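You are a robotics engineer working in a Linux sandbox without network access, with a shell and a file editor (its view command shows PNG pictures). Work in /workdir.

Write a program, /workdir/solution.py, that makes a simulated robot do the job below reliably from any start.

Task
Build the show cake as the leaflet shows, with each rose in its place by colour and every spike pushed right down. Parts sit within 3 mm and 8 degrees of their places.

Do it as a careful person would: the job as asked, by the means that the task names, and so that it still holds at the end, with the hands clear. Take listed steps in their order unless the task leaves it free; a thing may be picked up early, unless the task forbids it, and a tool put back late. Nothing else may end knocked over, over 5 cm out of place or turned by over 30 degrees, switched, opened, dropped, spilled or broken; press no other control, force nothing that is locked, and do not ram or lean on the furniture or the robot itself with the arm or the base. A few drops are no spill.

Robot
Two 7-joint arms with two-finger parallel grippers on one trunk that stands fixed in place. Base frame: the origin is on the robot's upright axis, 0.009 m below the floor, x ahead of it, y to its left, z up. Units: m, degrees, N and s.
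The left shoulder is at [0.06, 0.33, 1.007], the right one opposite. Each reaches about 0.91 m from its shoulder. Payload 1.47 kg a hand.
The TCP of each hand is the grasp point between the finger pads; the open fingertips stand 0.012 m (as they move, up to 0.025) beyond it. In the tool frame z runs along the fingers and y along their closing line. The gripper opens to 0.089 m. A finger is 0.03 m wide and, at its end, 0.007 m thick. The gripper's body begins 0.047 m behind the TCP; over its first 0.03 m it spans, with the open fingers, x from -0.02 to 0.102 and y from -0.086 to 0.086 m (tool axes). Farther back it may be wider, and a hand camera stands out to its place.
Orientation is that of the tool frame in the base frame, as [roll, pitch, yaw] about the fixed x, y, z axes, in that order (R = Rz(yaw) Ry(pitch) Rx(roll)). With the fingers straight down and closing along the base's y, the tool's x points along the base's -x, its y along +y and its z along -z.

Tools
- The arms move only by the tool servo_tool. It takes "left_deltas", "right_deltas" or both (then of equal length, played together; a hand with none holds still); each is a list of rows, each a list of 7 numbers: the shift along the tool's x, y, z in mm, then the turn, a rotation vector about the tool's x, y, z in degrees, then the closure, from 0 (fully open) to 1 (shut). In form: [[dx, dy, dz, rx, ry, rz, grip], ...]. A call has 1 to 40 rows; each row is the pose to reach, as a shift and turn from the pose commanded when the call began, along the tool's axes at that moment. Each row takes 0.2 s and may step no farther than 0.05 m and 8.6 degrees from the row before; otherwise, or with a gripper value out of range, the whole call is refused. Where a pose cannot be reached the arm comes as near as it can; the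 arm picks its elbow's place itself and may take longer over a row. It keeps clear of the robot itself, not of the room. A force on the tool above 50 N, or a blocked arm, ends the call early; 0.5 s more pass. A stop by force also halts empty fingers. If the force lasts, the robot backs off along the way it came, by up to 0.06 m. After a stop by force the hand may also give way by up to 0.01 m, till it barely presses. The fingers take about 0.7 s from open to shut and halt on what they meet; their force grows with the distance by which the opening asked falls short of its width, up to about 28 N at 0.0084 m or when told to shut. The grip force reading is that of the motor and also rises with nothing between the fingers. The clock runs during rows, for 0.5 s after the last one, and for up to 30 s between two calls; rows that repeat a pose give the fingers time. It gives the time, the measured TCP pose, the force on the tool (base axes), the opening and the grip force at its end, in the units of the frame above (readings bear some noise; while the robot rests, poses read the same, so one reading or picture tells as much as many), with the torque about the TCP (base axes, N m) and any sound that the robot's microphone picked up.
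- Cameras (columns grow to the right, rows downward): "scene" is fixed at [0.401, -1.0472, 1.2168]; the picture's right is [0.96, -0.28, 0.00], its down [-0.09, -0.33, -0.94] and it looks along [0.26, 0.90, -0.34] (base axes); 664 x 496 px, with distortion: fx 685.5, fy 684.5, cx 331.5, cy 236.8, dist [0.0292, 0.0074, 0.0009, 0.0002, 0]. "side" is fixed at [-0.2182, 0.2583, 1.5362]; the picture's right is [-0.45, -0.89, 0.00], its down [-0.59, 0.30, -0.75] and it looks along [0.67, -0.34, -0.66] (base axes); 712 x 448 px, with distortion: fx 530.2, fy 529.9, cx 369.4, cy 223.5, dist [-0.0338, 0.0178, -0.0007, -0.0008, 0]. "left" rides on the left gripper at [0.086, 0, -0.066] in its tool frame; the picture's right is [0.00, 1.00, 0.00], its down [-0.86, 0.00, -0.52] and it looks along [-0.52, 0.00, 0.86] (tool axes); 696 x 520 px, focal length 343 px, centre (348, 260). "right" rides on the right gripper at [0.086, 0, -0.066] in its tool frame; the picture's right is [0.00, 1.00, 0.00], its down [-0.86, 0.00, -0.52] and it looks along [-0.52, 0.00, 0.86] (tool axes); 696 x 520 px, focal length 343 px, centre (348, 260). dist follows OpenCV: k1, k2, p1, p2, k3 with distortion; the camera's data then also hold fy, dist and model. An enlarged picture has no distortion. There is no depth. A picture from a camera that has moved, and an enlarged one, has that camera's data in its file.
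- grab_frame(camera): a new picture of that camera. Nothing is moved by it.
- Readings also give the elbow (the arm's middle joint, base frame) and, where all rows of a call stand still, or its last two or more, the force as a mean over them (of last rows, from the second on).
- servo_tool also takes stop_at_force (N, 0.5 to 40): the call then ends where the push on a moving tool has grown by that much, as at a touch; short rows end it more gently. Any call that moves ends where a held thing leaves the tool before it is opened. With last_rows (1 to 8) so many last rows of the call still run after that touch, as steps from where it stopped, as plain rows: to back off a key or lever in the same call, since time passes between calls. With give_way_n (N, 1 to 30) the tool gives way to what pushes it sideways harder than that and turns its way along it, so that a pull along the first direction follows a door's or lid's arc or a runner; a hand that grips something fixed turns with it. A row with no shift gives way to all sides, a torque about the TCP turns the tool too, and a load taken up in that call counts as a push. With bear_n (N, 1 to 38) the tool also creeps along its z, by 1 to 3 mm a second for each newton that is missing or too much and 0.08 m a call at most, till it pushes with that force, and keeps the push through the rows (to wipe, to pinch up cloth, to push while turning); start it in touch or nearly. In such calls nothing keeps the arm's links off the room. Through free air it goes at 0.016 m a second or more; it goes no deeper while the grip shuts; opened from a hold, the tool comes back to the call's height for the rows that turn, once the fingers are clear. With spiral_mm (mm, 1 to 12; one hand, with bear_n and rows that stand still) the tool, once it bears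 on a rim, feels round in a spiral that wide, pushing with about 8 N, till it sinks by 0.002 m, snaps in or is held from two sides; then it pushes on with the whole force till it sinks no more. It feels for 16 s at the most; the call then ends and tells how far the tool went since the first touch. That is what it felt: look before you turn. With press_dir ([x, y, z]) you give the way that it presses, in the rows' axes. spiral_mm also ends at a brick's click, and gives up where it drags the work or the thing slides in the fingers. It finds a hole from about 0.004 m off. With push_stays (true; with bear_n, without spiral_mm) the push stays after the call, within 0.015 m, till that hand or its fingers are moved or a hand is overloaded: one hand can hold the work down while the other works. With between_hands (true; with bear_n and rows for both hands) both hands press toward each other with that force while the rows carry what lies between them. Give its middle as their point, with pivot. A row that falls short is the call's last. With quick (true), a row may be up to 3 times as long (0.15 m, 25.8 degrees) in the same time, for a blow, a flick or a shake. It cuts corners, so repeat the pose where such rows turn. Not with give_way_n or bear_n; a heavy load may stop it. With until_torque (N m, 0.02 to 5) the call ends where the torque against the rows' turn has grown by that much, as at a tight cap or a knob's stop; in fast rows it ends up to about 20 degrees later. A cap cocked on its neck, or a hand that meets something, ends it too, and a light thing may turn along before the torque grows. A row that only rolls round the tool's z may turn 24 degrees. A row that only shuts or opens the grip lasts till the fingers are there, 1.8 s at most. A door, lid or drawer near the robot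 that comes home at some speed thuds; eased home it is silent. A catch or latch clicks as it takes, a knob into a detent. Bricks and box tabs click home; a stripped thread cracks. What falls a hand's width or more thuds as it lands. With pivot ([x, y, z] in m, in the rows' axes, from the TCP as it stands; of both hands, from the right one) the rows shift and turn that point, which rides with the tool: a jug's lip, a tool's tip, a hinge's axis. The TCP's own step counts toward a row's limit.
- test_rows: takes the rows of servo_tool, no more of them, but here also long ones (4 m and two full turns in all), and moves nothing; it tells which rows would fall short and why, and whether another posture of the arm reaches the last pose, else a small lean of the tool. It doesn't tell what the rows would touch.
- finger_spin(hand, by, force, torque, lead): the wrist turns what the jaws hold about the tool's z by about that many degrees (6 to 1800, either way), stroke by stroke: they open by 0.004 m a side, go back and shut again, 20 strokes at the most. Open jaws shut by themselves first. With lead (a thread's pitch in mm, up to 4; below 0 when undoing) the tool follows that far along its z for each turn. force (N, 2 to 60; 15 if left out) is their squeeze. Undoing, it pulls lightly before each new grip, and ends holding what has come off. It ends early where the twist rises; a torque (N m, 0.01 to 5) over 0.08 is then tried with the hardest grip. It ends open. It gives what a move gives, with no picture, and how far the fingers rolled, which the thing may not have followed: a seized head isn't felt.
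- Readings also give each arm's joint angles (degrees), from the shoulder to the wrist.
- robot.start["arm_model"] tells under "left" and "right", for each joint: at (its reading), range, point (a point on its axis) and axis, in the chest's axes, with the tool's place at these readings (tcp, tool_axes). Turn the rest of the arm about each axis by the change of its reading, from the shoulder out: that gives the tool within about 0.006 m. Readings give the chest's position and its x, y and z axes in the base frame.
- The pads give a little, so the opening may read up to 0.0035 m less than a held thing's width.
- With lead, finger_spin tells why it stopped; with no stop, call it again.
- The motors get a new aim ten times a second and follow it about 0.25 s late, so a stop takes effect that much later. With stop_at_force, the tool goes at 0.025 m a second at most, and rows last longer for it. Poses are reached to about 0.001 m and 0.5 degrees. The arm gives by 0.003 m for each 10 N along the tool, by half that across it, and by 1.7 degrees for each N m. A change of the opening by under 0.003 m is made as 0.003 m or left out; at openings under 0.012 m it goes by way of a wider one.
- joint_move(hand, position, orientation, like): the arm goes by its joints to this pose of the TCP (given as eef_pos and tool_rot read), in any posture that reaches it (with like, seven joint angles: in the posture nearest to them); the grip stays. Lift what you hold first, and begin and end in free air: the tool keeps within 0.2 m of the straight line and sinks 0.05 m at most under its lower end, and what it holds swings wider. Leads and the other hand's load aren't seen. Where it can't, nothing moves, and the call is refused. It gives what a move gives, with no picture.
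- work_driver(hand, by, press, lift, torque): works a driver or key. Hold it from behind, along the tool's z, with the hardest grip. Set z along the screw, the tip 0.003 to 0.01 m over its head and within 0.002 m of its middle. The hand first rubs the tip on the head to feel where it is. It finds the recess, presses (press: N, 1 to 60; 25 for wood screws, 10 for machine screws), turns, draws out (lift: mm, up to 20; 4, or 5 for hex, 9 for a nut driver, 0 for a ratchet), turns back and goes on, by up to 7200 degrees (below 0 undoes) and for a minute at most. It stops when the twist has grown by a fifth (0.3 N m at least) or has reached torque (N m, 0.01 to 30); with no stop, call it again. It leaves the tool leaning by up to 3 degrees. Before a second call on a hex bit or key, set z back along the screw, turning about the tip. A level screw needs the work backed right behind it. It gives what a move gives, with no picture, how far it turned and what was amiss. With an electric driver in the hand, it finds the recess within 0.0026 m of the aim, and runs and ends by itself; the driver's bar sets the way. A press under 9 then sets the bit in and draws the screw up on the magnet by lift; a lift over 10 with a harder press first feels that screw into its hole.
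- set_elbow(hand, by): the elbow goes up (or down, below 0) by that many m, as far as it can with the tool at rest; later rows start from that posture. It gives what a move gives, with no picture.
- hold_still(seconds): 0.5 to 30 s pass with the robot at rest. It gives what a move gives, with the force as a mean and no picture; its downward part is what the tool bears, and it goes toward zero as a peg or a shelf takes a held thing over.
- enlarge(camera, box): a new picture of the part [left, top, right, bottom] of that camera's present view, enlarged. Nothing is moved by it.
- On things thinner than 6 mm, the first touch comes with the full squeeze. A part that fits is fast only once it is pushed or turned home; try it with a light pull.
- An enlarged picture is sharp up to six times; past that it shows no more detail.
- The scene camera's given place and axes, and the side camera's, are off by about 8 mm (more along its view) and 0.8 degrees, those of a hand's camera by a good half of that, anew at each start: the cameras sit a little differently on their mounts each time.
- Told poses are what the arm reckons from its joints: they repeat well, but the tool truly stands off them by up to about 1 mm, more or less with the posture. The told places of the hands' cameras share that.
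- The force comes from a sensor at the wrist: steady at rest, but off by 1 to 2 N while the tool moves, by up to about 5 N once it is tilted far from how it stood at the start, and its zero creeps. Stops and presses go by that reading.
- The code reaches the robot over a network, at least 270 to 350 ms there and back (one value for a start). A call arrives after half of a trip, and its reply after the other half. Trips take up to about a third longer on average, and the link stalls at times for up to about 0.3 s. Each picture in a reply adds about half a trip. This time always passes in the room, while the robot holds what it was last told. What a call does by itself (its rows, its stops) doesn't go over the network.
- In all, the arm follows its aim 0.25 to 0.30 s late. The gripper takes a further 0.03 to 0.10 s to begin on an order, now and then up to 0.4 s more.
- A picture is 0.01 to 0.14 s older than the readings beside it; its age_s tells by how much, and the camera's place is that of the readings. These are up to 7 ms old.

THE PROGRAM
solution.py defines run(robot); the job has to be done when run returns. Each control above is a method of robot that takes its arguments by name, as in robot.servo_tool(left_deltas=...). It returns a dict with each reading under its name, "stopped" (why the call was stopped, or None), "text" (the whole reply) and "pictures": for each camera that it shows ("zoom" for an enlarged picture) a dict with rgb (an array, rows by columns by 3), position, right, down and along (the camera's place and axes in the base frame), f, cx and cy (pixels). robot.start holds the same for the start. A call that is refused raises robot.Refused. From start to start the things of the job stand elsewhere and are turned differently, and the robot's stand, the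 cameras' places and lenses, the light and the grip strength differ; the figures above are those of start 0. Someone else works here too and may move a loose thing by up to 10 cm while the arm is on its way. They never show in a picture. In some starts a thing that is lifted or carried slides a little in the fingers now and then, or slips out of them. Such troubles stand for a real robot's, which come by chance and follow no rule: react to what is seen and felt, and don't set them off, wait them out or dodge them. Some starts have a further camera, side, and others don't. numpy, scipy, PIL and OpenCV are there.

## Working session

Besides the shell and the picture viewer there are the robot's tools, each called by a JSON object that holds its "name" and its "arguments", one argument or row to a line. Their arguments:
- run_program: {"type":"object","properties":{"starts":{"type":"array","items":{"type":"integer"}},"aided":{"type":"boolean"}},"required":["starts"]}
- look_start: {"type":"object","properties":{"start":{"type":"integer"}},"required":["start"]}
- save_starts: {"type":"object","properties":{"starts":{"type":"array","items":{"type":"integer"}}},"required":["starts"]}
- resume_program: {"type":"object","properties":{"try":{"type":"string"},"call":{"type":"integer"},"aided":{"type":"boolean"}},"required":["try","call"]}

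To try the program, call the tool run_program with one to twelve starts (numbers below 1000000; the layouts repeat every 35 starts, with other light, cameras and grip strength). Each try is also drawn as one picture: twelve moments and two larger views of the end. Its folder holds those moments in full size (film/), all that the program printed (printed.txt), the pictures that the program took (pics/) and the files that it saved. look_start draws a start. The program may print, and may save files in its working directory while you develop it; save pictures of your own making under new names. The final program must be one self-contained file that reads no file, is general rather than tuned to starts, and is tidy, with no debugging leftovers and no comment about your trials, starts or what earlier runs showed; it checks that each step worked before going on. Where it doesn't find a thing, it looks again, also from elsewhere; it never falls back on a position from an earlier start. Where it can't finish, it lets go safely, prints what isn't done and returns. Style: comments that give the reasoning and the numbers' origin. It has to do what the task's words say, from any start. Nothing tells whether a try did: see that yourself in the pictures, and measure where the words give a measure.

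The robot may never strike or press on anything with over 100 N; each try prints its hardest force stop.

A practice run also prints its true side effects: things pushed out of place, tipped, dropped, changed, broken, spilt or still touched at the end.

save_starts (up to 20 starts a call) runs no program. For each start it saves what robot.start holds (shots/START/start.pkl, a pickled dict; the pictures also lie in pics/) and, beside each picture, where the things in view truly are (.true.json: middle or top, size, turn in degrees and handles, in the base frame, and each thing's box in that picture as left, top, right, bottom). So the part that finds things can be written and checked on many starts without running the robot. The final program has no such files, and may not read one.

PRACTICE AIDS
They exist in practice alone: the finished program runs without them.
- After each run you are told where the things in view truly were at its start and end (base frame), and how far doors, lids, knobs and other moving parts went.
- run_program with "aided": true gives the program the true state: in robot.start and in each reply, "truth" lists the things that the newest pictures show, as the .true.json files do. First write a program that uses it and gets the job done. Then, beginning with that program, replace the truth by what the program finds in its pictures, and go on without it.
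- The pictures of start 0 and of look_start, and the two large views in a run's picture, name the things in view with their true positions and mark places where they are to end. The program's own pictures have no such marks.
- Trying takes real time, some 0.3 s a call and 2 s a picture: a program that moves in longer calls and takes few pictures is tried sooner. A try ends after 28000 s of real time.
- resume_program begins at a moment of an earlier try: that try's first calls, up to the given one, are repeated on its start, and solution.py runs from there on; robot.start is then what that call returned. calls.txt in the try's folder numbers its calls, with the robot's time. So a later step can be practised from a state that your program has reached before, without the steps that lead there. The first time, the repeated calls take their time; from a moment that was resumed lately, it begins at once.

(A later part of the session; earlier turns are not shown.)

```bash
cd /workdir && ls && wc -l src/*.py exp/*.py
```

```text
dev.py
exp
mont.py
pics
runs
shots
solution.py
src
start0
t1.py
truth.py
v
   86 src/a_head.py
    9 src/b_model.py
   84 src/c_kin.py
  140 src/d_room.py
  211 src/e_arm.py
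  158 src/f_holes.py
   53 exp/base.py
   15 exp/dbg.py
   29 exp/e1.py
   20 exp/e2.py
   53 exp/e3.py
   75 exp/e4.py
   61 exp/e5.py
  994 total
```

```bash
cd /workdir && cat src/a_head.py src/b_model.py src/c_kin.py src/d_room.py
```

```text
"""Build the show cake of the leaflet."""
import itertools

import cv2
import numpy as np
from scipy.optimize import least_squares
from scipy.spatial.transform import Rotation

MM = 0.001
UP = np.array([0.0, 0.0, 1.0])


class Setback(Exception):
    """A step did not work; the caller may try again or give up safely."""


# ---------------------------------------------------------------- geometry

def unit(v):
    v = np.asarray(v, float)
    return v / np.maximum(np.linalg.norm(v, axis=-1, keepdims=True), 1e-12)


def norm(v):
    return np.linalg.norm(v, axis=-1)


def frame(p=(0, 0, 0), axes=np.eye(3)):
    """A pose as a 4 x 4 matrix."""
    pose = np.eye(4)
    pose[:3, :3], pose[:3, 3] = axes, p
    return pose


def inverse(pose):
    return frame(-pose[:3, :3].T @ pose[:3, 3], pose[:3, :3].T)


def apply(pose, points):
    return np.asarray(points, float) @ pose[:3, :3].T + pose[:3, 3]


def turn(axis, degrees):
    return frame(axes=Rotation.from_euler(axis, degrees, degrees=True).as_matrix())


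def twist(x):
    """The pose for six numbers: a shift and a rotation vector in radians."""
    return frame(x[:3], Rotation.from_rotvec(x[3:6]).as_matrix())


def shifted(pose, by):
    return frame(pose[:3, 3] + by, pose[:3, :3])


def heading(v):
    v = np.asarray(v)
    return np.degrees(np.arctan2(v[..., 1], v[..., 0]))


def direction(azimuth, tilt=90.0):
    """The unit vector that leans from upright by tilt, toward azimuth."""
    a, t = np.radians(azimuth), np.radians(tilt)
    return np.array([np.cos(a) * np.sin(t), np.sin(a) * np.sin(t), np.cos(t)])


def wrap(degrees, period=360.0):
    return (degrees + period / 2) % period - period / 2


def angle(a, b):
    return np.degrees(np.arccos(np.clip(np.sum(unit(a) * unit(b), -1), -1, 1)))


def along(p, axis):
    """The pose at p whose z is axis, reached from upright by the least turn."""
    hinge = np.cross(UP, axis)
    hinge = unit(hinge) if norm(hinge) > 1e-9 else np.array([1.0, 0, 0])
    return twist(np.r_[p, hinge * np.radians(angle(UP, axis))])


def ring(radius, azimuths, z=0.0):
    a = np.radians(np.asarray(azimuths, float))
    return np.c_[radius * np.cos(a), radius * np.sin(a), np.full(len(a), z)]


# ------------------------------------------------------------------- parts

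LARGE_TOP = 87 * MM
ROSE_HOLES = ring(102 * MM, [-150, -120, -90, -60, -30], LARGE_TOP)
PILLAR_HOLES = ring(66 * MM, [45, 135, -135, -45], LARGE_TOP)
LARGE_HOLES = np.r_[ROSE_HOLES, PILLAR_HOLES]
LARGE_RIMS = np.array([4.1] * 5 + [6.6] * 4) * MM


# -------------------------------------------------------------- kinematics

class Chain:
    """One arm's joints, from the model in robot.start.

    The controller follows rows by local steps and can end with a flipped wrist,
    so postures are chosen here and handed to joint_move.
    """

    def __init__(self, start, side):
        model = start['arm_model'][side]
        chest = frame(start['chest position'], np.array(start['chest axes']).T)
        self.at = np.radians(model['at'])
        self.low, self.high = np.radians(model['range']).T
        self.points = apply(chest, model['point'])
        self.axes = unit(np.array(model['axis']) @ chest[:3, :3].T)
        tool_axes = Rotation.from_matrix(np.array(model['tool_axes']).T).as_matrix()
        self.tool = chest @ frame(model['tcp'], tool_axes)
        self.shoulder = self.points[0]
        self.mirror = np.sign(self.axes[0, 2])  # the odd joints of one arm count the other way
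        self.cross = np.array([np.cross(np.eye(3), a) for a in self.axes])

    def forward(self, q):
        """Tool poses, joint places and joint axes for n postures."""
        q = np.atleast_2d(q)
        rot, shift = np.tile(np.eye(3), (len(q), 1, 1)), np.zeros((len(q), 3))
        points, axes = [], []
        for d, point, axis, k in zip((q - self.at).T, self.points, self.axes, self.cross):
            points.append(rot @ point + shift)
            axes.append(rot @ axis)
            d = d[:, None, None]
            rot = rot @ (np.eye(3) + np.sin(d) * k + (1 - np.cos(d)) * (k @ k))
            shift = points[-1] - rot @ point
        moved = np.tile(np.eye(4), (len(q), 1, 1))
        moved[:, :3, :3], moved[:, :3, 3] = rot, shift
        return moved @ self.tool, np.stack(points, 1), np.stack(axes, 1)

    def natural(self, poses):
        """Elbow-up first guesses: the arm in the upright plane through the wrist."""
        out = heading(poses[:, :3, 3] - 0.1 * poses[:, :3, 2] - self.shoulder)
        x, z = poses[:, :3, 0], poses[:, :3, 2]
        level_x = x + (z - UP) * (x[:, 2] / np.maximum(1 - z[:, 2], 1e-6))[:, None]
        q = np.tile(np.radians([0.0, 5, 0, 100, 0, 70, 0]), (len(poses), 1))
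        q[:, 0] = self.mirror * np.radians(out)
        q[:, 6] = self.mirror * np.radians(wrap(out - heading(level_x)))
        return q

    def solve(self, poses, seed=None):
        """Postures for n tool poses by damped least squares, and which of them arrive."""
        poses = np.asarray(poses).reshape(-1, 4, 4)
        q = self.natural(poses) if seed is None else np.broadcast_to(seed, (len(poses), 7))
        # Stay off the joints' ends, and off the straight elbow at 23 degrees.
        low, high = self.low + np.radians(8), self.high - np.radians(8)
        low[3] = np.radians(42)
        rounds = 40 if seed is None else 16
        for i in range(rounds + 1):
            q = np.clip(q, low, high)
            now, points, axes = self.forward(q)
            rot = poses[:, :3, :3] @ now[:, :3, :3].transpose(0, 2, 1)
            error = np.c_[poses[:, :3, 3] - now[:, :3, 3],
                          0.3 * Rotation.from_matrix(rot).as_rotvec()]
            if i == rounds:
                return q, norm(error) < 0.7 * MM
            jac = np.concatenate([np.cross(axes, now[:, None, :3, 3] - points), 0.3 * axes], 2)
            # The spare joint is used to keep the upper arm and the forearm untwisted.
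            wish = -q * [0, 0, 0.3, 0, 0.1, 0, 0] * (seed is None and i < rounds - 12)
            free = np.ones_like(q)
            for _ in range(2):  # the second pass leaves out joints that push on an end
                j = jac * free[:, :, None]
                jt = j.transpose(0, 2, 1)
                rest = error[:, :, None] - jt @ wish[:, :, None]
                step = wish * free + (j @ np.linalg.solve(jt @ j + 1e-4 * np.eye(6), rest))[:, :, 0]
                free = 1.0 * ~((q <= low) & (step < 0) | (q >= high) & (step > 0))
            q = q + step / np.maximum(1, np.abs(step).max(1, keepdims=True) / 0.35)

    def strain(self, q):
        """How awkward postures are: 0 at ease, about 1 near an end or stretched."""
        d = np.degrees(np.atleast_2d(q))
        room = np.minimum(d - np.degrees(self.low), np.degrees(self.high) - d)
        return (np.sum(np.clip((25 - room) / 20, 0, None) ** 2, 1) * 0.5
                + np.clip((62 - d[:, 3]) / 20, 0, None) ** 2
                + (d[:, 2] / 90) ** 2 + (d[:, 4] / 150) ** 2)


# --------------------------------------------------------------- obstacles
# Each obstacle is a function that gives the distance of points from it.

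def box_distance(beyond):
    return norm(np.maximum(beyond, 0)) + np.minimum(beyond.max(-1), 0)


def box(pose, low, high):
    back, middle, half = inverse(pose), np.add(high, low) / 2, np.subtract(high, low) / 2
    return lambda p: box_distance(np.abs(apply(back, p) - middle) - half)


def drum(pose, radius, low, high):
    back = inverse(pose)

    def distance(points):
        p = apply(back, points)
        return box_distance(np.stack(
            [norm(p[..., :2]) - radius, np.abs(p[..., 2] - (low + high) / 2) - (high - low) / 2], -1))
    return distance


def rod(a, b, radius):
    def distance(p):
        t = np.clip((p - a) @ (b - a) / max((b - a) @ (b - a), 1e-12), 0, 1)
        return norm(p - a - t[..., None] * (b - a)) - radius
    return distance


def clearance(obstacles, centres, radii):
    """The least gap between the obstacles and each of n sets of balls."""
    gaps = [(obstacle(centres) - radii).min(-1) for obstacle in obstacles]
    return np.min(gaps, 0) if gaps else np.ones(len(centres))


def placed(poses, balls):
    """Balls (x, y, z, radius) carried to each of n poses, as clearance takes them."""
    poses = np.asarray(poses).reshape(-1, 4, 4)
    return balls[:, :3] @ poses[:, :3, :3].transpose(0, 2, 1) + poses[:, None, :3, 3], balls[:, 3]


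# ----------------------------------------------------------------- gripper

FULL_OPENING = 0.089
PAD_HALF_WIDTH = 0.015


def fingertip(opening):
    """How far the tips stand beyond the TCP: they swing on links of 55 mm."""
    return np.sqrt(0.055 ** 2 - (0.0355 - (FULL_OPENING - opening) / 2) ** 2) - 0.030


def finger_balls(opening):
    """Both fingers as balls: 7 mm thick for their last 22 mm, 13 mm up to the knuckle."""
    tip, y = fingertip(opening) / MM, opening / 2 / MM
    balls = [(x, y + 3.5, tip - z, 3.5) for x in np.linspace(-11.5, 11.5, 6) for z in (3.5, 8, 13, 19)]
    balls += [(x, y + 6.5, tip - z, 6.5) for x in (-9, -3, 3, 9) for z in (26, 33, 40)]
    balls += [(x, y + 9, tip - 48, 10) for x in (-7, 0, 7)]
    balls += [(0, y + 9 + k * (30 - y) / 3, tip - 48 - 11 * k, 15) for k in (1, 2)]
    balls += [(0, y + 28, tip - 66, 11), (0, 0.6 * y + 44, tip - 82, 14), (0, 0.3 * y + 44, tip - 100, 14)]
    balls = np.array(balls) * MM
    return np.r_[balls, balls * [1, -1, 1, 1]]


# Housing, plug, camera with its stalk and flange, as the cameras show them (mm, tool axes).
BODY_BALLS = MM * np.array(
    [(x, y, -60, 13) for x in (-12, 12) for y in (-38, -19, 0, 19, 38)]
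    + [(0, y, -80, 30) for y in (-26, 0, 26)] + [(0, y, -112, 36) for y in (-18, 18)]
    + [(-46, 0, z, 18) for z in (-95, -120)] + [(90, 0, -73, 20)]
    + [(x, 0, z, 9) for x, z in ((74, -87), (61, -97), (48, -107))]
    + [(0, 0, -z, 48) for z in (150, 185, 220, 255)])


def hand_balls(opening):
    return np.r_[finger_balls(opening), BODY_BALLS]


# ---------------------------------------------------------------- pictures

class View:
    """A picture of a hand camera, with the camera's corrected pose."""

    def __init__(self, picture, arm):
        self.rgb, self.f = np.asarray(picture['rgb']), float(picture['f'])
        self.centre = np.array([picture['cx'], picture['cy']]) - 0.5  # to array indices
        axes = np.array([picture['right'], picture['down'], picture['along']]).T
        self.told = frame(picture['position'], Rotation.from_matrix(axes).as_matrix())
        self.pose = self.told @ arm.mount_error
        self.tool = self.told @ inverse(arm.mount)
        self.opening = arm.opening

    @property
    def eye(self):
        return self.pose[:3, 3]

    def project(self, points):
        p = (np.asarray(points) - self.eye) @ self.pose[:3, :3]
        return self.f * p[..., :2] / np.maximum(p[..., 2:], MM) + self.centre

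    def rays(self, pixels):
        xy = (np.asarray(pixels, float) - self.centre) / self.f
        return unit(xy @ self.pose[:3, :2].T + self.pose[:3, 2])

    def at_height(self, pixels, z):
        rays = self.rays(pixels)
        return self.eye + rays * (z - self.eye[2]) / np.minimum(rays[..., 2:], -1e-3)

    def pixels_per_metre(self, point):
        return self.f / max((point - self.eye) @ self.pose[:3, 2], MM)

    def shows(self, points, border=3):
        uv = self.project(points)
        return np.all((uv > border) & (uv < np.array(self.rgb.shape[1::-1]) - 1 - border), -1)


def sample(image, pixels):
    """An image's values between its pixels."""
    uv = np.asarray(pixels, np.float32)
    grid = uv.reshape(len(uv), -1, 2)
    values = cv2.remap(np.asarray(image, np.float32), grid, None, cv2.INTER_LINEAR,
                       borderMode=cv2.BORDER_REPLICATE)
    return values.reshape(uv.shape[:-1] + image.shape[2:])


def hand_mask(view, tool, opening, margin=2 * MM):
    """Which pixels a hand hides."""
    mask = np.zeros(view.rgb.shape[:2], np.uint8)
    tip, y = fingertip(opening), opening / 2
    blocks = [((-15 * MM, 15 * MM), side * (y + np.array([0, thick])), (tip - top, tip - end))
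              for side in (-1, 1) for thick, end, top in
              ((7 * MM, 0, 22 * MM), (13 * MM, 20 * MM, 40 * MM), (20 * MM, 38 * MM, 60 * MM),
               (45 * MM, 55 * MM, 85 * MM))]
    blocks.append(((-0.025, 0.025), (-0.052, 0.052), (-0.07, -0.047)))
    for spans in blocks:
        corners = itertools.product(*[(min(s) - margin, max(s) + margin) for s in spans])
        uv = np.clip(view.project(apply(tool, list(corners))), -2e4, 2e4)
        cv2.fillConvexPoly(mask, cv2.convexHull(uv.astype(np.int32)), 1)
    return mask > 0
```

```bash
cd /workdir && cat src/e_arm.py src/f_holes.py
```

```text
# --------------------------------------------------------------------- arm

class Arm:
    """One arm with its gripper and camera."""

    def __init__(self, robot, side, readings, obstacles):
        self.robot, self.side = robot, side
        self.readings = readings  # the newest of each reading, shared by both arms
        self.obstacles = obstacles
        self.chain = Chain(robot.start, side)
        self.other = None
        self.load = np.zeros((0, 4))  # what the fingers hold, as balls in the tool frame
        self.closure = 0.0
        self.mount = self.mount_error = np.eye(4)
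        self.mount = inverse(self.chain.tool) @ View(robot.start['pictures'][side], self).told

    def read(self, name):
        return np.array(self.readings[f'{self.side}_{name}'])

    @property
    def pose(self):
        axes = Rotation.from_euler('xyz', self.read('tool_rot'), degrees=True).as_matrix()
        return frame(self.read('eef_pos'), axes)

    @property
    def joints(self):
        return np.radians(self.read('joint angles'))

    @property
    def opening(self):
        return float(self.read('grip_width'))

    @property
    def camera(self):
        """The camera's pose in the tool frame."""
        return self.mount @ self.mount_error

    def call(self, name, **arguments):
        reply = getattr(self.robot, name)(**arguments)
        self.readings.update(reply)
        return reply

    # Short, straight moves.

    def rows(self, rows, **options):
        deltas = [[float(x) for x in row] + [float(self.closure)] for row in rows]
        return self.call('servo_tool', **{f'{self.side}_deltas': deltas}, **options)

    def slide_to(self, goal, step=15 * MM, **options):
        """Straight to a pose, with that much way in each row."""
        change = inverse(self.pose) @ goal
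        row = np.r_[change[:3, 3] / MM, Rotation.from_matrix(change[:3, :3]).as_rotvec(degrees=True)]
        count = int(np.clip(np.ceil(max(norm(change[:3, 3]) / step, norm(row[3:]) / 5)), 1, 40))
        return self.rows([row * (i + 1) / count for i in range(count)], **options)

    def slide(self, by, step=15 * MM, **options):
        return self.slide_to(shifted(self.pose, by), step, **options)

    def set_opening(self, opening, rows=1):
        """Open or shut the fingers; more rows make that slower."""
        closures = np.linspace(self.closure, np.clip(1 - opening / FULL_OPENING, 0, 1), rows + 1)[1:]
        self.closure = closures[-1]
        deltas = [[0] * 6 + [float(c)] for c in (*closures, self.closure)]
        return self.call('servo_tool', **{f'{self.side}_deltas': deltas})

    def force(self):
        """The force on the tool, as a mean at rest."""
        self.call('hold_still', seconds=0.5)
        return self.read('ft_force')

    # Long moves, by the joints.

    def limb_balls(self, q):
        """Forearm and wrist at n postures."""
        points = self.chain.forward(q)[1]
        t = np.linspace(0, 1, 7)[:, None]
        return points[:, 3:4] * (1 - t) + points[:, 5:6] * t, np.full(7, 0.065)

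    def column(self):
        return rod(self.chain.shoulder - 0.4 * UP, self.chain.shoulder, 0.075)

    def as_obstacles(self):
        """This arm as it stands, for the other one to keep clear of."""
        points, pose = self.chain.forward(self.joints)[1][0], self.pose
        rods = [((0, 0, -0.25), (0, 0, -0.1), 0.07), ((0, 0, -0.1), (0.09, 0, -0.073), 0.022)]
        return ([self.column(), rod(points[0], points[3], 0.08), rod(points[3], points[5], 0.08),
                 box(pose, (-0.017, -0.02 - self.opening / 2, -0.05), (0.017, 0.02 + self.opening / 2, 0.025))]
                + [rod(apply(pose, a), apply(pose, b), radius) for a, b, radius in rods]
                + [rod(apply(pose, self.load[0, :3]), apply(pose, self.load[-1, :3]), self.load[:, 3].max())
                   for _ in self.load[:1]])

    def gaps(self, q, balls=None, obstacles=None):
        """How near hand, load and forearm come to anything at n postures."""
        if balls is None:
            balls = np.r_[hand_balls(self.opening), self.load]
        if obstacles is None:
            obstacles = self.obstacles() + self.other.as_obstacles()
        obstacles = obstacles + [self.column()]
        return np.minimum(clearance(obstacles, *placed(self.chain.forward(q)[0], balls)),
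                          clearance(obstacles, *self.limb_balls(q)))

    def raised(self, q, height):
        """A posture like q with the TCP at that height, drawn in as far as the reach needs."""
        pose = self.chain.forward(q)[0][0]
        if pose[2, 3] > height - 5 * MM:
            return [q]
        inward = unit((self.chain.shoulder - pose[:3, 3]) * [1, 1, 0])
        poses = [shifted(pose, (height - pose[2, 3]) * UP + k * inward)
                 for k in (0, 0.02, 0.05, 0.09, -0.05, 0.15, 0.22)]
        found, arrived = self.chain.solve(poses, q)
        return list(found[arrived][:1])

    def route(self, goal):
        """Postures that lead to goal, as low as is safe: what slips then falls least."""
        start = self.joints
        ends = self.chain.forward([start, goal])[0][:, :3, 3]
        end_gaps = self.gaps([start, goal])

        def safe(a, b):
            q = np.linspace(a, b, int(np.abs(b - a) @ [50, 50, 30, 40, 25, 25, 10]) + 3)
            away = norm(self.chain.forward(q)[0][:, None, :3, 3] - ends)
            # 20 mm of air on the way; less only near an end that is itself closer.
            wanted = np.minimum(0.02, (end_gaps - 2 * MM + 0.1 * away).min(1))
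            return np.all(self.gaps(q) >= wanted)

        def tucked(q):
            return np.r_[q[0], np.radians([-15, 0, 100, 0, 85]), q[6]]

        heights = np.arange(ends[:, 2].min(), 1.25, 0.04)
        for by_the_top, height in itertools.product((False, True), heights):
            out, down = self.raised(start, height), self.raised(goal, height)
            middle = [tucked(start), tucked(goal)] if by_the_top else []
            path = [start, *out, *middle, *down, goal]
            legs = [(a, b) for a, b in zip(path, path[1:]) if np.abs(a - b).max() > 1e-6]
            if all(safe(a, b) for a, b in legs):
                return [b for _, b in legs]
        raise Setback(f'the {self.side} arm finds no clear way')

    def travel(self, goal):
        """Go to a posture."""
        for q in self.route(goal):
            pose = self.chain.forward(q)[0][0]
            angles = Rotation.from_matrix(pose[:3, :3]).as_euler('xyz', degrees=True)
            try:
                reply = self.call('joint_move', hand=self.side, position=pose[:3, 3].tolist(),
                                  orientation=angles.tolist(), like=np.degrees(q).tolist())
            except self.robot.Refused as refusal:
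                trace('refused', refusal)
                raise Setback(f'the {self.side} arm may not go there: {refusal}')
            trace('travel', self.side, np.degrees(q), 'off', np.degrees(self.joints - q), (self.pose - pose)[:3, 3] / MM, reply['time'])
            if reply['stopped']:
                raise Setback(f'the {self.side} arm was stopped: {reply["stopped"]}')

    def choose(self, poses, costs, gap=0.025):
        """The postures for those of the poses that are in reach and clear, best first."""
        q, arrived = self.chain.solve(poses)
        costs = costs + self.chain.strain(q) + 0.1 * np.abs(q - self.joints).max(1)
        order = [i for i in np.argsort(costs) if arrived[i]]
        return (q[i] for i in order if self.gaps(q[i])[0] > gap)

    def travel_to_any(self, postures):
        for q in itertools.islice(postures, 4):
            try:
                return self.travel(q)
            except Setback:
                if self.readings['stopped']:
                    raise
        raise Setback(f'the {self.side} arm finds no pose to go to')

    def park(self):
        """High up, and swung out to its own side."""
        outward = np.sign(self.chain.shoulder[1])
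        goal = np.radians([self.chain.mirror * outward * 30, -15, 0, 105, 0, 80, 0])
        goal[6] = np.clip(self.joints[6], -2.5, 2.5)
        if np.abs(goal - self.joints).max() > 0.1:
            self.travel(goal)

    # Looking.

    def aim(self, target, toward_eye, distance, slack=15):
        """Put the camera where it sees target from about that direction and distance."""
        # The target goes 15 degrees above the picture's middle, clear of the fingers.
        from_camera = turn('x', -15) @ inverse(self.camera)
        middle = along((0, 0, 0), toward_eye)
        sides = [(0, 0)] + [(a, k * slack) for k in (1, 2) for a in range(0, 360, 60)]
        poses, costs = [], []
        for (azimuth, off), farther in itertools.product(sides, (1, 1.3)):
            ray = apply(middle, direction(azimuth, off))
            for roll in range(0, 360, 45):
                poses.append(along(target + ray * distance * farther, -ray) @ turn('z', roll) @ from_camera)
                costs.append(0.4 * (off / slack) ** 2 + 2 * (farther - 1)
                             + (angle(poses[-1][:3, 2], -UP) / 90) ** 2)
        self.travel_to_any(self.choose(poses, np.array(costs)))

    def picture(self):
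        return View(self.robot.grab_frame(camera=self.side)['pictures'][self.side], self)

    def close_up(self, target, radius):
        """An enlarged picture of the ball round target, or None if it is out of sight."""
        wide = View(self.robot.start['pictures'][self.side], self)
        wide.pose = self.pose @ self.camera
        size = np.array(wide.rgb.shape[1::-1])
        if not wide.shows(target, 10):
            return None
        # Past six times an enlargement shows no more detail.
        half = size * np.clip(radius * wide.pixels_per_metre(target) / size[1], 1 / 12, 1 / 2)
        middle = np.clip(wide.project(target), half, size - half)
        area = [int(round(x)) for x in (*(middle - half), *(middle + half))]
        return View(self.robot.enlarge(camera=self.side, box=area)['pictures']['zoom'], self)


# ------------------------------------------------------- the tiers' holes

def dark_spots(view, height):
    """Places at that height where a small dark spot lies on pale icing."""
    rgb = cv2.GaussianBlur(view.rgb, (0, 0), 0.8)
    scale = view.f / max(view.eye[2] - height, 0.05)
    size = int(22 * MM * scale) | 1  # about twice the widest rim
    ground = cv2.morphologyEx(rgb, cv2.MORPH_CLOSE, np.ones((size, size), np.uint8)).astype(float)
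    pale = (ground[..., 2] > 0.72 * ground[..., 0]) & (ground[..., 2] > 60)
    dark = (rgb[..., 2] < 0.78 * ground[..., 2]) & pale
    _, _, stats, middles = cv2.connectedComponentsWithStats(dark.astype(np.uint8))
    width, tall, area = stats[1:, 2:].T
    keep = (area > (2.2 * MM * scale) ** 2) & (np.maximum(width, tall) < size) & (area > 0.45 * width * tall)
    largest = np.argsort(-area[keep])[:120]
    return view.at_height(middles[1:][keep][largest], height)


def match_pattern(spots, pattern, sizes, tolerance=3 * MM):
    """Lay a pattern of holes over spots: (how many it meets, middle, yaw, size)."""
    seen, model = spots[:, 0] + 1j * spots[:, 1], pattern[:, 0] + 1j * pattern[:, 1]
    best = (0, None, 0, 1)
    for a, b in itertools.combinations(model, 2):
        factors = (seen[None] - seen[:, None]) / (b - a)
        first, second = np.nonzero((abs(factors) > sizes[0]) & (abs(factors) < sizes[1]))
        if not len(first):
            continue
        factors = factors[first, second]
        middles = seen[first] - factors * a
        misses = abs((middles[:, None] + factors[:, None] * model)[:, :, None] - seen).min(2)
        scores = np.clip(1 - (misses / tolerance) ** 4, 0, 1).sum(1)
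        i = np.argmax(scores)
        if scores[i] > best[0]:
            best = (scores[i], np.array([middles[i].real, middles[i].imag, spots[0, 2]]),
                    np.degrees(np.angle(factors[i])), abs(factors[i]))
    return best


def rim_middle(view, place, radius, reach=5 * MM, hidden=None):
    """The pixel of the middle of a hole's gold rim near place, or None.

    The icing is redrawn as if seen from straight above, so that the rim is a circle.
    Gold and hole are both dark in blue light, so the rim's outer edge is the border.
    """
    pitch = radius / 30
    steps = np.arange(-(1.5 * radius + reach), 1.5 * radius + reach, pitch)
    grid = place + np.stack([*np.meshgrid(steps, steps), np.zeros((len(steps),) * 2)], -1)
    pixels = view.project(grid)
    blue = cv2.GaussianBlur(sample(view.rgb[..., 2], pixels), (0, 0), 1.0)
    usable = view.shows(grid, 0)
    if hidden is not None:
        usable &= sample(hidden, pixels) == 0
    if usable.mean() < 0.3:
        return None
    dark = (blue < 0.7 * np.percentile(blue[usable], 60)) | ~usable
    for outline in cv2.findContours(dark.astype(np.uint8), cv2.RETR_EXTERNAL, cv2.CHAIN_APPROX_NONE)[0]:
        hull = cv2.convexHull(outline)
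        moments = cv2.moments(hull)
        size = np.sqrt(moments['m00'] / np.pi)
        if not 0.75 < size / 30 < 1.3 or cv2.minEnclosingCircle(hull)[1] > 1.2 * size:
            continue
        middle = np.array([moments['m10'], moments['m01']]) / moments['m00'] * pitch + steps[0]
        if norm(middle) < reach:
            trace_rim(size * pitch, radius)
            return view.project(place + np.r_[middle, 0])
    return None


def spot_large_tier(view, height, least):
    """The large tier's rough pose and size, if the picture shows that many of its holes."""
    spots = dark_spots(view, height)
    if len(spots) < least:
        return None
    count, middle, yaw, size = match_pattern(spots, LARGE_HOLES, (0.8, 1.2))
    if count < least - 0.5:
        return None
    return frame(middle - size * LARGE_TOP * UP) @ turn('z', yaw), size


def level(x):
    """The upright pose for x, y, z and a yaw."""
    return frame(x[:3]) @ turn('z', x[3])


def unlevel(pose):
    return np.r_[pose[:3, 3], heading(pose[:3, 0])]


def misses_mm(sightings, pose):
    """How far each (view, point of the model, pixel) is from agreeing with a pose."""
    misses = []
    for view, point, pixel in sightings:
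        place = apply(pose, point)
        misses.append((view.project(place) - pixel) / view.pixels_per_metre(place) / MM)
    return np.ravel(misses)


def sight_large_tier(arm, pose, size):
    """Look at the large tier's holes from all round, to calibrate the hand's camera.

    Rolls tell the camera's place across the tool, leans its place along it, and
    near against far views tell the tier's size. Gives the sightings and the pose.
    """
    stations = [(0, 25, -140, 0.42), (70, 30, -110, 0.26), (0, 8, -70, 0.2), (-60, 30, -40, 0.28),
                (0, 25, 0, 0.42), (0, 35, 0, 0.2), (70, 30, 50, 0.28), (0, 10, 90, 0.21),
                (-50, 28, 130, 0.3)]
    for _ in range(3):
        top = apply(pose, size * LARGE_TOP * UP)
        home = heading(arm.chain.shoulder - top)
        sightings, moved = [], False
        for azimuth, tilt, roll, distance in stations:
            poses, costs = [], []
            for nearer, extra in itertools.product(range(6), (0, -25, 25)):
                ray = unit(direction(home + azimuth, tilt) + 0.15 * nearer * direction(home))
                eye = along(top + ray * distance, ray) @ turn('z', home + 90 + roll + extra)
                poses.append(eye @ turn('x', 170) @ inverse(arm.camera))
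                costs.append(0.7 * nearer + abs(extra) / 50)
            try:
                arm.travel_to_any(arm.choose(poses, np.array(costs)))
            except Setback:
                continue
            view = arm.close_up(top, 0.12)
            found = view and spot_large_tier(view, top[2], 7)
            if not found:
                continue
            change = unlevel(inverse(pose) @ found[0])
            if sightings and (norm(change[:2]) > 0.022 or abs(change[3]) > 4):
                pose, moved = found[0], True  # more than the camera's error explains
                break
            pose = pose if sightings else found[0]
            for hole, rim in zip(LARGE_HOLES, LARGE_RIMS):
                pixel = rim_middle(view, apply(found[0], found[1] * hole), found[1] * rim)
                if pixel is not None:
                    sightings.append((view, hole, pixel))
        if not moved and len(sightings) >= 30:
            return sightings, pose
    raise Setback(f'the {arm.side} camera does not see the large tier well enough')


def adjust_cameras(arms, sightings, pose, size):
    """Fit both cameras' mounts, the tier's pose as each arm has it, and the parts' size."""
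    def misses(x):
        out = []
        for arm, seen, own in zip(arms, sightings, x[1:].reshape(-1, 10)):
            arm.mount_error = twist(own[:6])
            for view, _, _ in seen:
                view.pose = view.told @ arm.mount_error
            out.append(misses_mm([(v, x[0] * hole, pixel) for v, hole, pixel in seen], level(own[6:])))
            out.append(own[:3] / 0.02)  # a mild pull toward the told mount
        return np.concatenate(out)

    first = np.r_[size, np.tile(np.r_[np.zeros(6), unlevel(pose)], len(arms))]
    fit = least_squares(misses, least_squares(misses, first, x_scale='jac').x,
                        x_scale='jac', loss='soft_l1', f_scale=0.3)
    spread = np.percentile(np.abs(misses(fit.x)), 90)
    trace('calibration', fit.x[0], spread, *[np.r_[o[:3] / MM, np.degrees(o[3:6]), o[6:9] / MM, o[9]] for o in fit.x[1:].reshape(-1, 10)])
    return level(fit.x[-4:]), fit.x[0], spread
```

```bash
cd /workdir && cat exp/dbg.py exp/e3.py exp/e5.py dev.py truth.py mont.py; ls runs; ls runs/005_start0 runs/005_start0/pics | head -80
```

```text
import pickle, time
np.set_printoptions(precision=2,suppress=True,linewidth=200)
LOG=None
def trace(*a):
    global LOG
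    if LOG is None: LOG=open('log.txt','w')
    print(*[round(float(x),4) if isinstance(x,(float,np.floating)) else x for x in a],file=LOG,flush=True)
RIMS=[]
def trace_rim(a,b): RIMS.append((a,b))
def plain(x):
    if isinstance(x,View):
        d={k:v for k,v in x.__dict__.items() if not k.startswith('_')};d['rgb']=cv2.imencode('.png',d['rgb'])[1];return ('VIEW',d)
    if isinstance(x,dict):return {k:plain(v) for k,v in x.items()}
    if isinstance(x,(list,tuple)):return [plain(v) for v in x]
    return x
def run(robot):
    readings=dict(robot.start); truth={}
    def note(r):
        for t in r.get('truth',[]): truth[(t['name'],tuple(np.round(t['centre'],2)))]=t
    note(robot.start)
    T=lambda n:[t for t in truth.values() if n in t['name']]
    lg=T('large')[0]; table=lg['foot_top_z'][0]
    obst=[box(np.eye(4),(0.15,-1,0),(1.2,1,table+0.11)),box(np.eye(4),(0.68,-.8,0),(1.2,.1,table+0.27))]
    L,R=Arm(robot,'left',readings,lambda:obst),Arm(robot,'right',readings,lambda:obst)
    L.other,R.other=R,L
    D={'start':robot.start,'cal':{},'survey':{},'fing':{},'close':[],'mount':{a.side:a.mount for a in(L,R)}}
    top=np.array([*lg['centre'][:2],lg['foot_top_z'][1]])
    for a in (L,R):
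        a.other.park()
        D['fing'][a.side]=[];D['cal'][a.side]=[];D['survey'][a.side]=[]
        sg=np.sign(a.chain.shoulder[1])
        for tgt,d in ((([.5,.3],[0,0]),([.58,.3],[180,25]),([.52,.1],[120,15])) if a is L else (([.45,-.5],[-90,10]),([.66,-.35],[180,30]),([.5,-.15],[0,0]),([.42,-.35],[0,15]))):
            a.aim(np.r_[tgt,.76],direction(*d),.45)
            r=robot.grab_frame(camera=a.side);note(r)
            D['survey'][a.side].append(View(r['pictures'][a.side],a))
        home=heading(a.chain.shoulder-top)
        for az,tilt,roll in ((0,35,-150),(70,30,-120),(0,8,-70),(-70,30,-40),(0,12,0),(0,40,0),(70,30,50),(0,8,90),(-70,30,130)):
            poses=[];costs=[]
            for k in range(5):
              for dr in(0,-25,25):
                ray=unit(direction(home+az,tilt)+.15*k*direction(home))
                cam=along(top+ray*.28,ray)@turn('z',home+180+roll+dr-90)@turn('x',180)
                poses.append(cam@turn('x',-10)@inverse(a.camera));costs.append(k*.7+abs(dr)/50)
            try:a.travel_to_any(a.choose(poses,np.array(costs)))
            except Setback as e: trace(e);continue
            v=a.close_up(top,.115);v.q=a.joints;v.read=a.pose
            D['cal'][a.side].append(v)
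        a.aim(top,direction(home,5),.2)
        for w in(.089,.05,.02,0):
            a.set_opening(w)
            for s in ((-1,1) if w>.03 else (0,)):
                D['fing'][a.side].append(a.close_up(apply(a.pose,[.01,s*w/2,fingertip(w)]),.016))
        a.set_opening(.089)
        for t in (T('pillar')[:1]+T('heart')+T('small') if a is L else T('rose')+T('candle')[:1]):
            c=np.array(t['centre']);home=heading(a.chain.shoulder-c);vs=[]
            for az,tilt in((0,5),(60,38),(-60,38)):
                try:a.aim(c,direction(home+az,tilt),.25)
                except Setback as e: trace(e);continue
                vs.append(a.close_up(c,.09 if 'small' in t['name'] else .04 if 'rose' in t['name'] else .055))
            D['close'].append((t,vs))
    D['truth']=list(truth.values())
    def plain(x):
        if isinstance(x,View):
            d=dict(x.__dict__);d['rgb']=cv2.imencode('.png',d['rgb'])[1];return ('VIEW',d)
        if isinstance(x,dict):return {k:plain(v) for k,v in x.items()}
        if isinstance(x,(list,tuple)):return [plain(v) for v in x]
        return x
    pickle.dump(plain(D),open('data.pkl','wb'))
def run(robot):
    readings=dict(robot.start)
    T=lambda n:[t for t in robot.start['truth'] if n in t['name']]
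    lg=T('large')[0]; table=lg['foot_top_z'][0]
    obst=[box(np.eye(4),(0.15,-1,0),(1.2,1,table+0.11)),box(np.eye(4),(0.62,-.8,0),(1.2,.1,table+0.27))]
    L,R=Arm(robot,'left',readings,lambda:obst),Arm(robot,'right',readings,lambda:obst)
    L.other,R.other=R,L
    pose=level([*lg['centre'][:2],table,lg['yaw']]);S=[]
    for a in (L,R):
        a.other.park(); S.append(sight_large_tier(a,pose,1)[0])
    pose,s,_=adjust_cameras((L,R),S,pose,1)
    D={'side':[],'s':s}
    def down(p,az): return frame(p)@turn('z',az)@turn('x',180)
    def go(a,P): a.travel_to_any(a.choose([P],np.zeros(1),-1))

    def tr(p,side):
        r=robot.grab_frame(camera=side)
        return [(t['name'],t['centre'],t['tilt'],t['yaw'],t['foot_top_z']) for t in r['truth'] if norm(np.array(t['centre'][:2])-p[:2])<.01 and 'large' not in t['name']]
    def pick(a,t,az,tipz,w,op,name):
        a.set_opening(op)
        P=down([*t['centre'][:2],tipz+fingertip(w)],az)
        go(a,shifted(P,.12*UP)); a.slide_to(shifted(P,.03*UP)); a.slide_to(P,5*MM)
        f0=a.force(); a.set_opening(0,3); trace(name,'grip',a.opening/MM,a.read('finger_force'),a.force()-f0)
        r=a.slide(.16*UP); trace('  weight',a.force()-f0,a.opening/MM,r['stopped'])
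        return apply(inverse(P),[*t['centre'][:2],t['foot_top_z'][0]])
    def put(a,tip,hole,az,name,op,depth,off=(0,0),**k):
        P=down(hole,az)@frame(-tip)@frame(np.r_[off,0]*MM)
        go(a,shifted(P,.05*UP))
        a.slide_to(shifted(P,.012*UP));a.slide_to(shifted(P,.003*UP));f0=a.force()
        r=a.slide_to(shifted(P,-depth*MM*UP),2*MM,**(k or dict(stop_at_force=3)))
        trace(name,k,'pos',(inverse(down(hole,az))@a.pose@frame(tip))[:3,3]/MM,a.read('ft_force')-f0,(r['stopped'] or '')[:20],r['text'][:r['text'].index('time')][:300])
        a.set_opening(op);a.slide(.07*UP)
        trace('  truth',tr(hole,a.side),hole/MM)
    try:
        L.park()
        for i,t in enumerate([t for t in T('rose') if not t['tilt']][:2]):
            tip=pick(R,t,-100,t['foot_top_z'][1]-.018,.028,.04,'rose')
            put(R,tip,apply(pose,s*ROSE_HOLES[3-i]),-60,'rose',.04,7+6*i)
        R.park()
        poseL=shifted(pose,[-.001,0,0])
        for i,t in enumerate(T('pillar')):
            tip=pick(L,t,t['yaw']+90,t['foot_top_z'][1]-.022,.022,.03,'pillar')
            put(L,tip,apply(poseL,s*PILLAR_HOLES[i]),0,'pillar',.035,[12,20,28,28][i],[(0,0),(0,0),(1,1),(0,0)][i],**[{},{},dict(give_way_n=1.5,stop_at_force=6),dict(stop_at_force=6)][i])
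            obst.append(drum(frame(apply(pose,s*PILLAR_HOLES[i])),.012,0,.075))
        t=T('small')[0]
        tip=pick(L,t,t['yaw'],t['foot_top_z'][1]-.02,.018,.04,'small')
        put(L,tip,apply(poseL,s*np.array([0,0,LARGE_TOP+.070])),lg['yaw']+90,'small',.04,11)
        obst.append(drum(pose,.08,0,.245))
        sm=[t for t in robot.grab_frame(camera='left')['truth'] if 'small' in t['name']][0]
        t=T('heart')[0]
        tip=pick(L,t,t['yaw'],t['foot_top_z'][1]-.025,.005,.03,'heart');L.slide(.1*UP)
        put(L,tip,np.r_[poseL[:2,3],sm['foot_top_z'][1]],lg['yaw'],'heart',.03,9)
        obst.append(drum(pose,.02,0,.28));L.park()
        t=T('candle')[0]
        tip=pick(R,t,t['yaw']+90,t['foot_top_z'][1]-.025,.008,.025,'candle');R.slide(.1*UP)
        put(R,tip,np.r_[apply(pose,[0,-.035*s,0])[:2],sm['foot_top_z'][1]-.025],lg['yaw'],'candle',.016,7)
    except Exception as e:
        import traceback;trace(traceback.format_exc()[-300:])
    c=apply(pose,[0,0,.19]);R.aim(c,direction(-100,80),.3,5);D['side']=[R.close_up(c,.11),R.close_up(c,.06)]
    R.aim(c,direction(-100,35),.3,5);D['side']+=[R.close_up(c,.09)];D['pose']=pose
    pickle.dump(plain(D),open('data.pkl','wb'))
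import glob,os,sys,json
for _f in sorted(glob.glob('/workdir/src/[a-z]_*.py')): exec(compile(open(_f).read(),_f,'exec'))
exec(open('/workdir/exp/dbg.py').read())
from mont import mont
def trace(*a): print(*[round(float(x),4) if isinstance(x,(float,np.floating)) else x for x in a])
def unplain(x):
    if isinstance(x,tuple) and x and x[0]=='VIEW':
        v=View.__new__(View);v.__dict__.update(x[1]);v.rgb=cv2.imdecode(v.rgb,1);return v
    if isinstance(x,dict):return {k:unplain(v) for k,v in x.items()}
    if isinstance(x,list):return [unplain(v) for v in x]
    return x
def data(d): return unplain(pickle.load(open(d+'/data.pkl','rb')))
def bgr(v): return np.ascontiguousarray(v.rgb[...,::-1])
def calib(D,side,free=False,verbose=True):
    views=D['cal'][side]
    lg=[t for t in D['truth'] if 'large' in t['name']][0]
    obs=[]
    for v in views:
        v.pose=v.told
        n,m,yaw,s=match_pattern(dark_spots(v,.82),LARGE_HOLES,(.8,1.2))
        if n<5: print('miss',n);continue
        P=apply(frame(m)@turn('z',yaw),s*(LARGE_HOLES-LARGE_TOP*UP))
        for i,p in enumerate(P):
            uv=rim_middle(v,p,LARGE_RIMS[i]*s)
            if uv is not None: obs.append((v,i,uv))
    def res(x):
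        H=LARGE_HOLES-LARGE_TOP*UP
        if free: H=H.copy();H[:5]*=1+x[11]
        P=apply(frame(x[6:9])@turn('z',x[9]),x[10]*H);out=[]
        E=twist(x[:6])
        for v in views:v.pose=v.told@E
        for v,i,uv in obs: out.append((v.project(P[i])-uv)/v.pixels_per_metre(P[i])/MM)
        return np.ravel(out)
    r=least_squares(res,np.r_[np.zeros(6),m,yaw,s,0],x_scale='jac');x=r.x;res(x)
    if verbose:print(side,len(views),len(obs),'mount',x[:3]/MM,np.degrees(x[3:6]),'err',(x[6:9]-[*lg['centre'][:2],lg['foot_top_z'][1]])/MM,round(x[9]-lg['yaw'],2),'dia/s',round(lg['size'][0]/x[10],4),'s',round(x[10],4),'rose r',round(102*(1+x[11]),2),'rms',np.sqrt(np.mean(r.fun**2)).round(3),abs(r.fun).max().round(2))
    return x
import json,glob,pickle,numpy as np
def truth(s):
    T={}
    for f in glob.glob(f'shots/{s}/pics/*.true.json'):
        for t in json.load(open(f))['things']:
            T[(t['name'],tuple(t['centre']))]=t
    return [T[k] for k in sorted(T)]
if __name__=='__main__':
  for s in range(20):
    st=pickle.load(open(f'shots/{s}/start.pkl','rb'))
    print('==',s,st['left_eef_pos'],st['right_eef_pos'],list(st['pictures']),st['pictures']['left']['f'],st['pictures']['left']['rgb'].shape)
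    seen=set()
    for t in truth(s):
        if t['name'] in seen and 'rose' not in t['name'] and not t['tilt']: continue
        seen.add(t['name'])
        if 'rose' in t['name'] and not t['tilt']: continue
        print('  ',t['name'][:8],t['centre'],t['size'],t['yaw'],t['tilt'],t['foot_top_z'],{k:v for k,v in t.items() if k not in('name','centre','size','yaw','tilt','foot_top_z','box')} or '')
import sys,cv2,numpy as np
def mont(files,out,cols=2,scale=1.0,label=True):
    ims=[]
    for f in files:
        im=cv2.imread(f) if isinstance(f,str) else f.copy()
        if scale!=1: im=cv2.resize(im,None,fx=scale,fy=scale,interpolation=cv2.INTER_AREA if scale<1 else cv2.INTER_CUBIC)
        if label and isinstance(f,str): cv2.putText(im,'/'.join([f.split('/')[-3][-9:] if f.count('/')>1 else '',f.split('/')[-1][:-4]]),(3,12),0,0.4,(0,255,0),1)
        ims.append(im)
    h=max(i.shape[0] for i in ims);w=max(i.shape[1] for i in ims)
    rows=(len(ims)+cols-1)//cols
    M=np.zeros((rows*h,cols*w,3),np.uint8)
    for k,i in enumerate(ims):
        M[k//cols*h:k//cols*h+i.shape[0],k%cols*w:k%cols*w+i.shape[1]]=i
    cv2.imwrite(out,M)
if __name__=='__main__':
    mont(sys.argv[4:],sys.argv[1],int(sys.argv[2]),float(sys.argv[3]))
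002_start0
003_start0
004_start0
005_start0
005_start15
006_start12
007_start47
runs/005_start0:
calls.txt
data.pkl
film
film.png
log.txt
pics
printed.txt
solution.py

runs/005_start0/pics:
000_left.json
000_left.png
000_right.json
000_right.png
000_scene.json
000_scene.png
000_side.json
000_side.png
003_left.json
003_left.png
006_left.json
006_left.png
009_left.json
009_left.png
011_zoom.json
011_zoom.png
014_zoom.json
014_zoom.png
016_zoom.json
016_zoom.png
018_zoom.json
018_zoom.png
021_zoom.json
021_zoom.png
023_zoom.json
023_zoom.png
026_zoom.json
026_zoom.png
028_zoom.json
028_zoom.png
032_zoom.json
032_zoom.png
033_zoom.json
033_zoom.png
035_zoom.json
035_zoom.png
036_zoom.json
036_zoom.png
039_zoom.json
039_zoom.png
041_zoom.json
041_zoom.png
047_zoom.json
047_zoom.png
050_zoom.json
050_zoom.png
052_zoom.json
052_zoom.png
055_zoom.json
055_zoom.png
058_zoom.json
058_zoom.png
060_zoom.json
060_zoom.png
063_zoom.json
063_zoom.png
066_zoom.json
066_zoom.png
068_zoom.json
068_zoom.png
072_right.json
072_right.png
075_right.json
075_right.png
077_right.json
077_right.png
079_right.json
079_right.png
082_zoom.json
```

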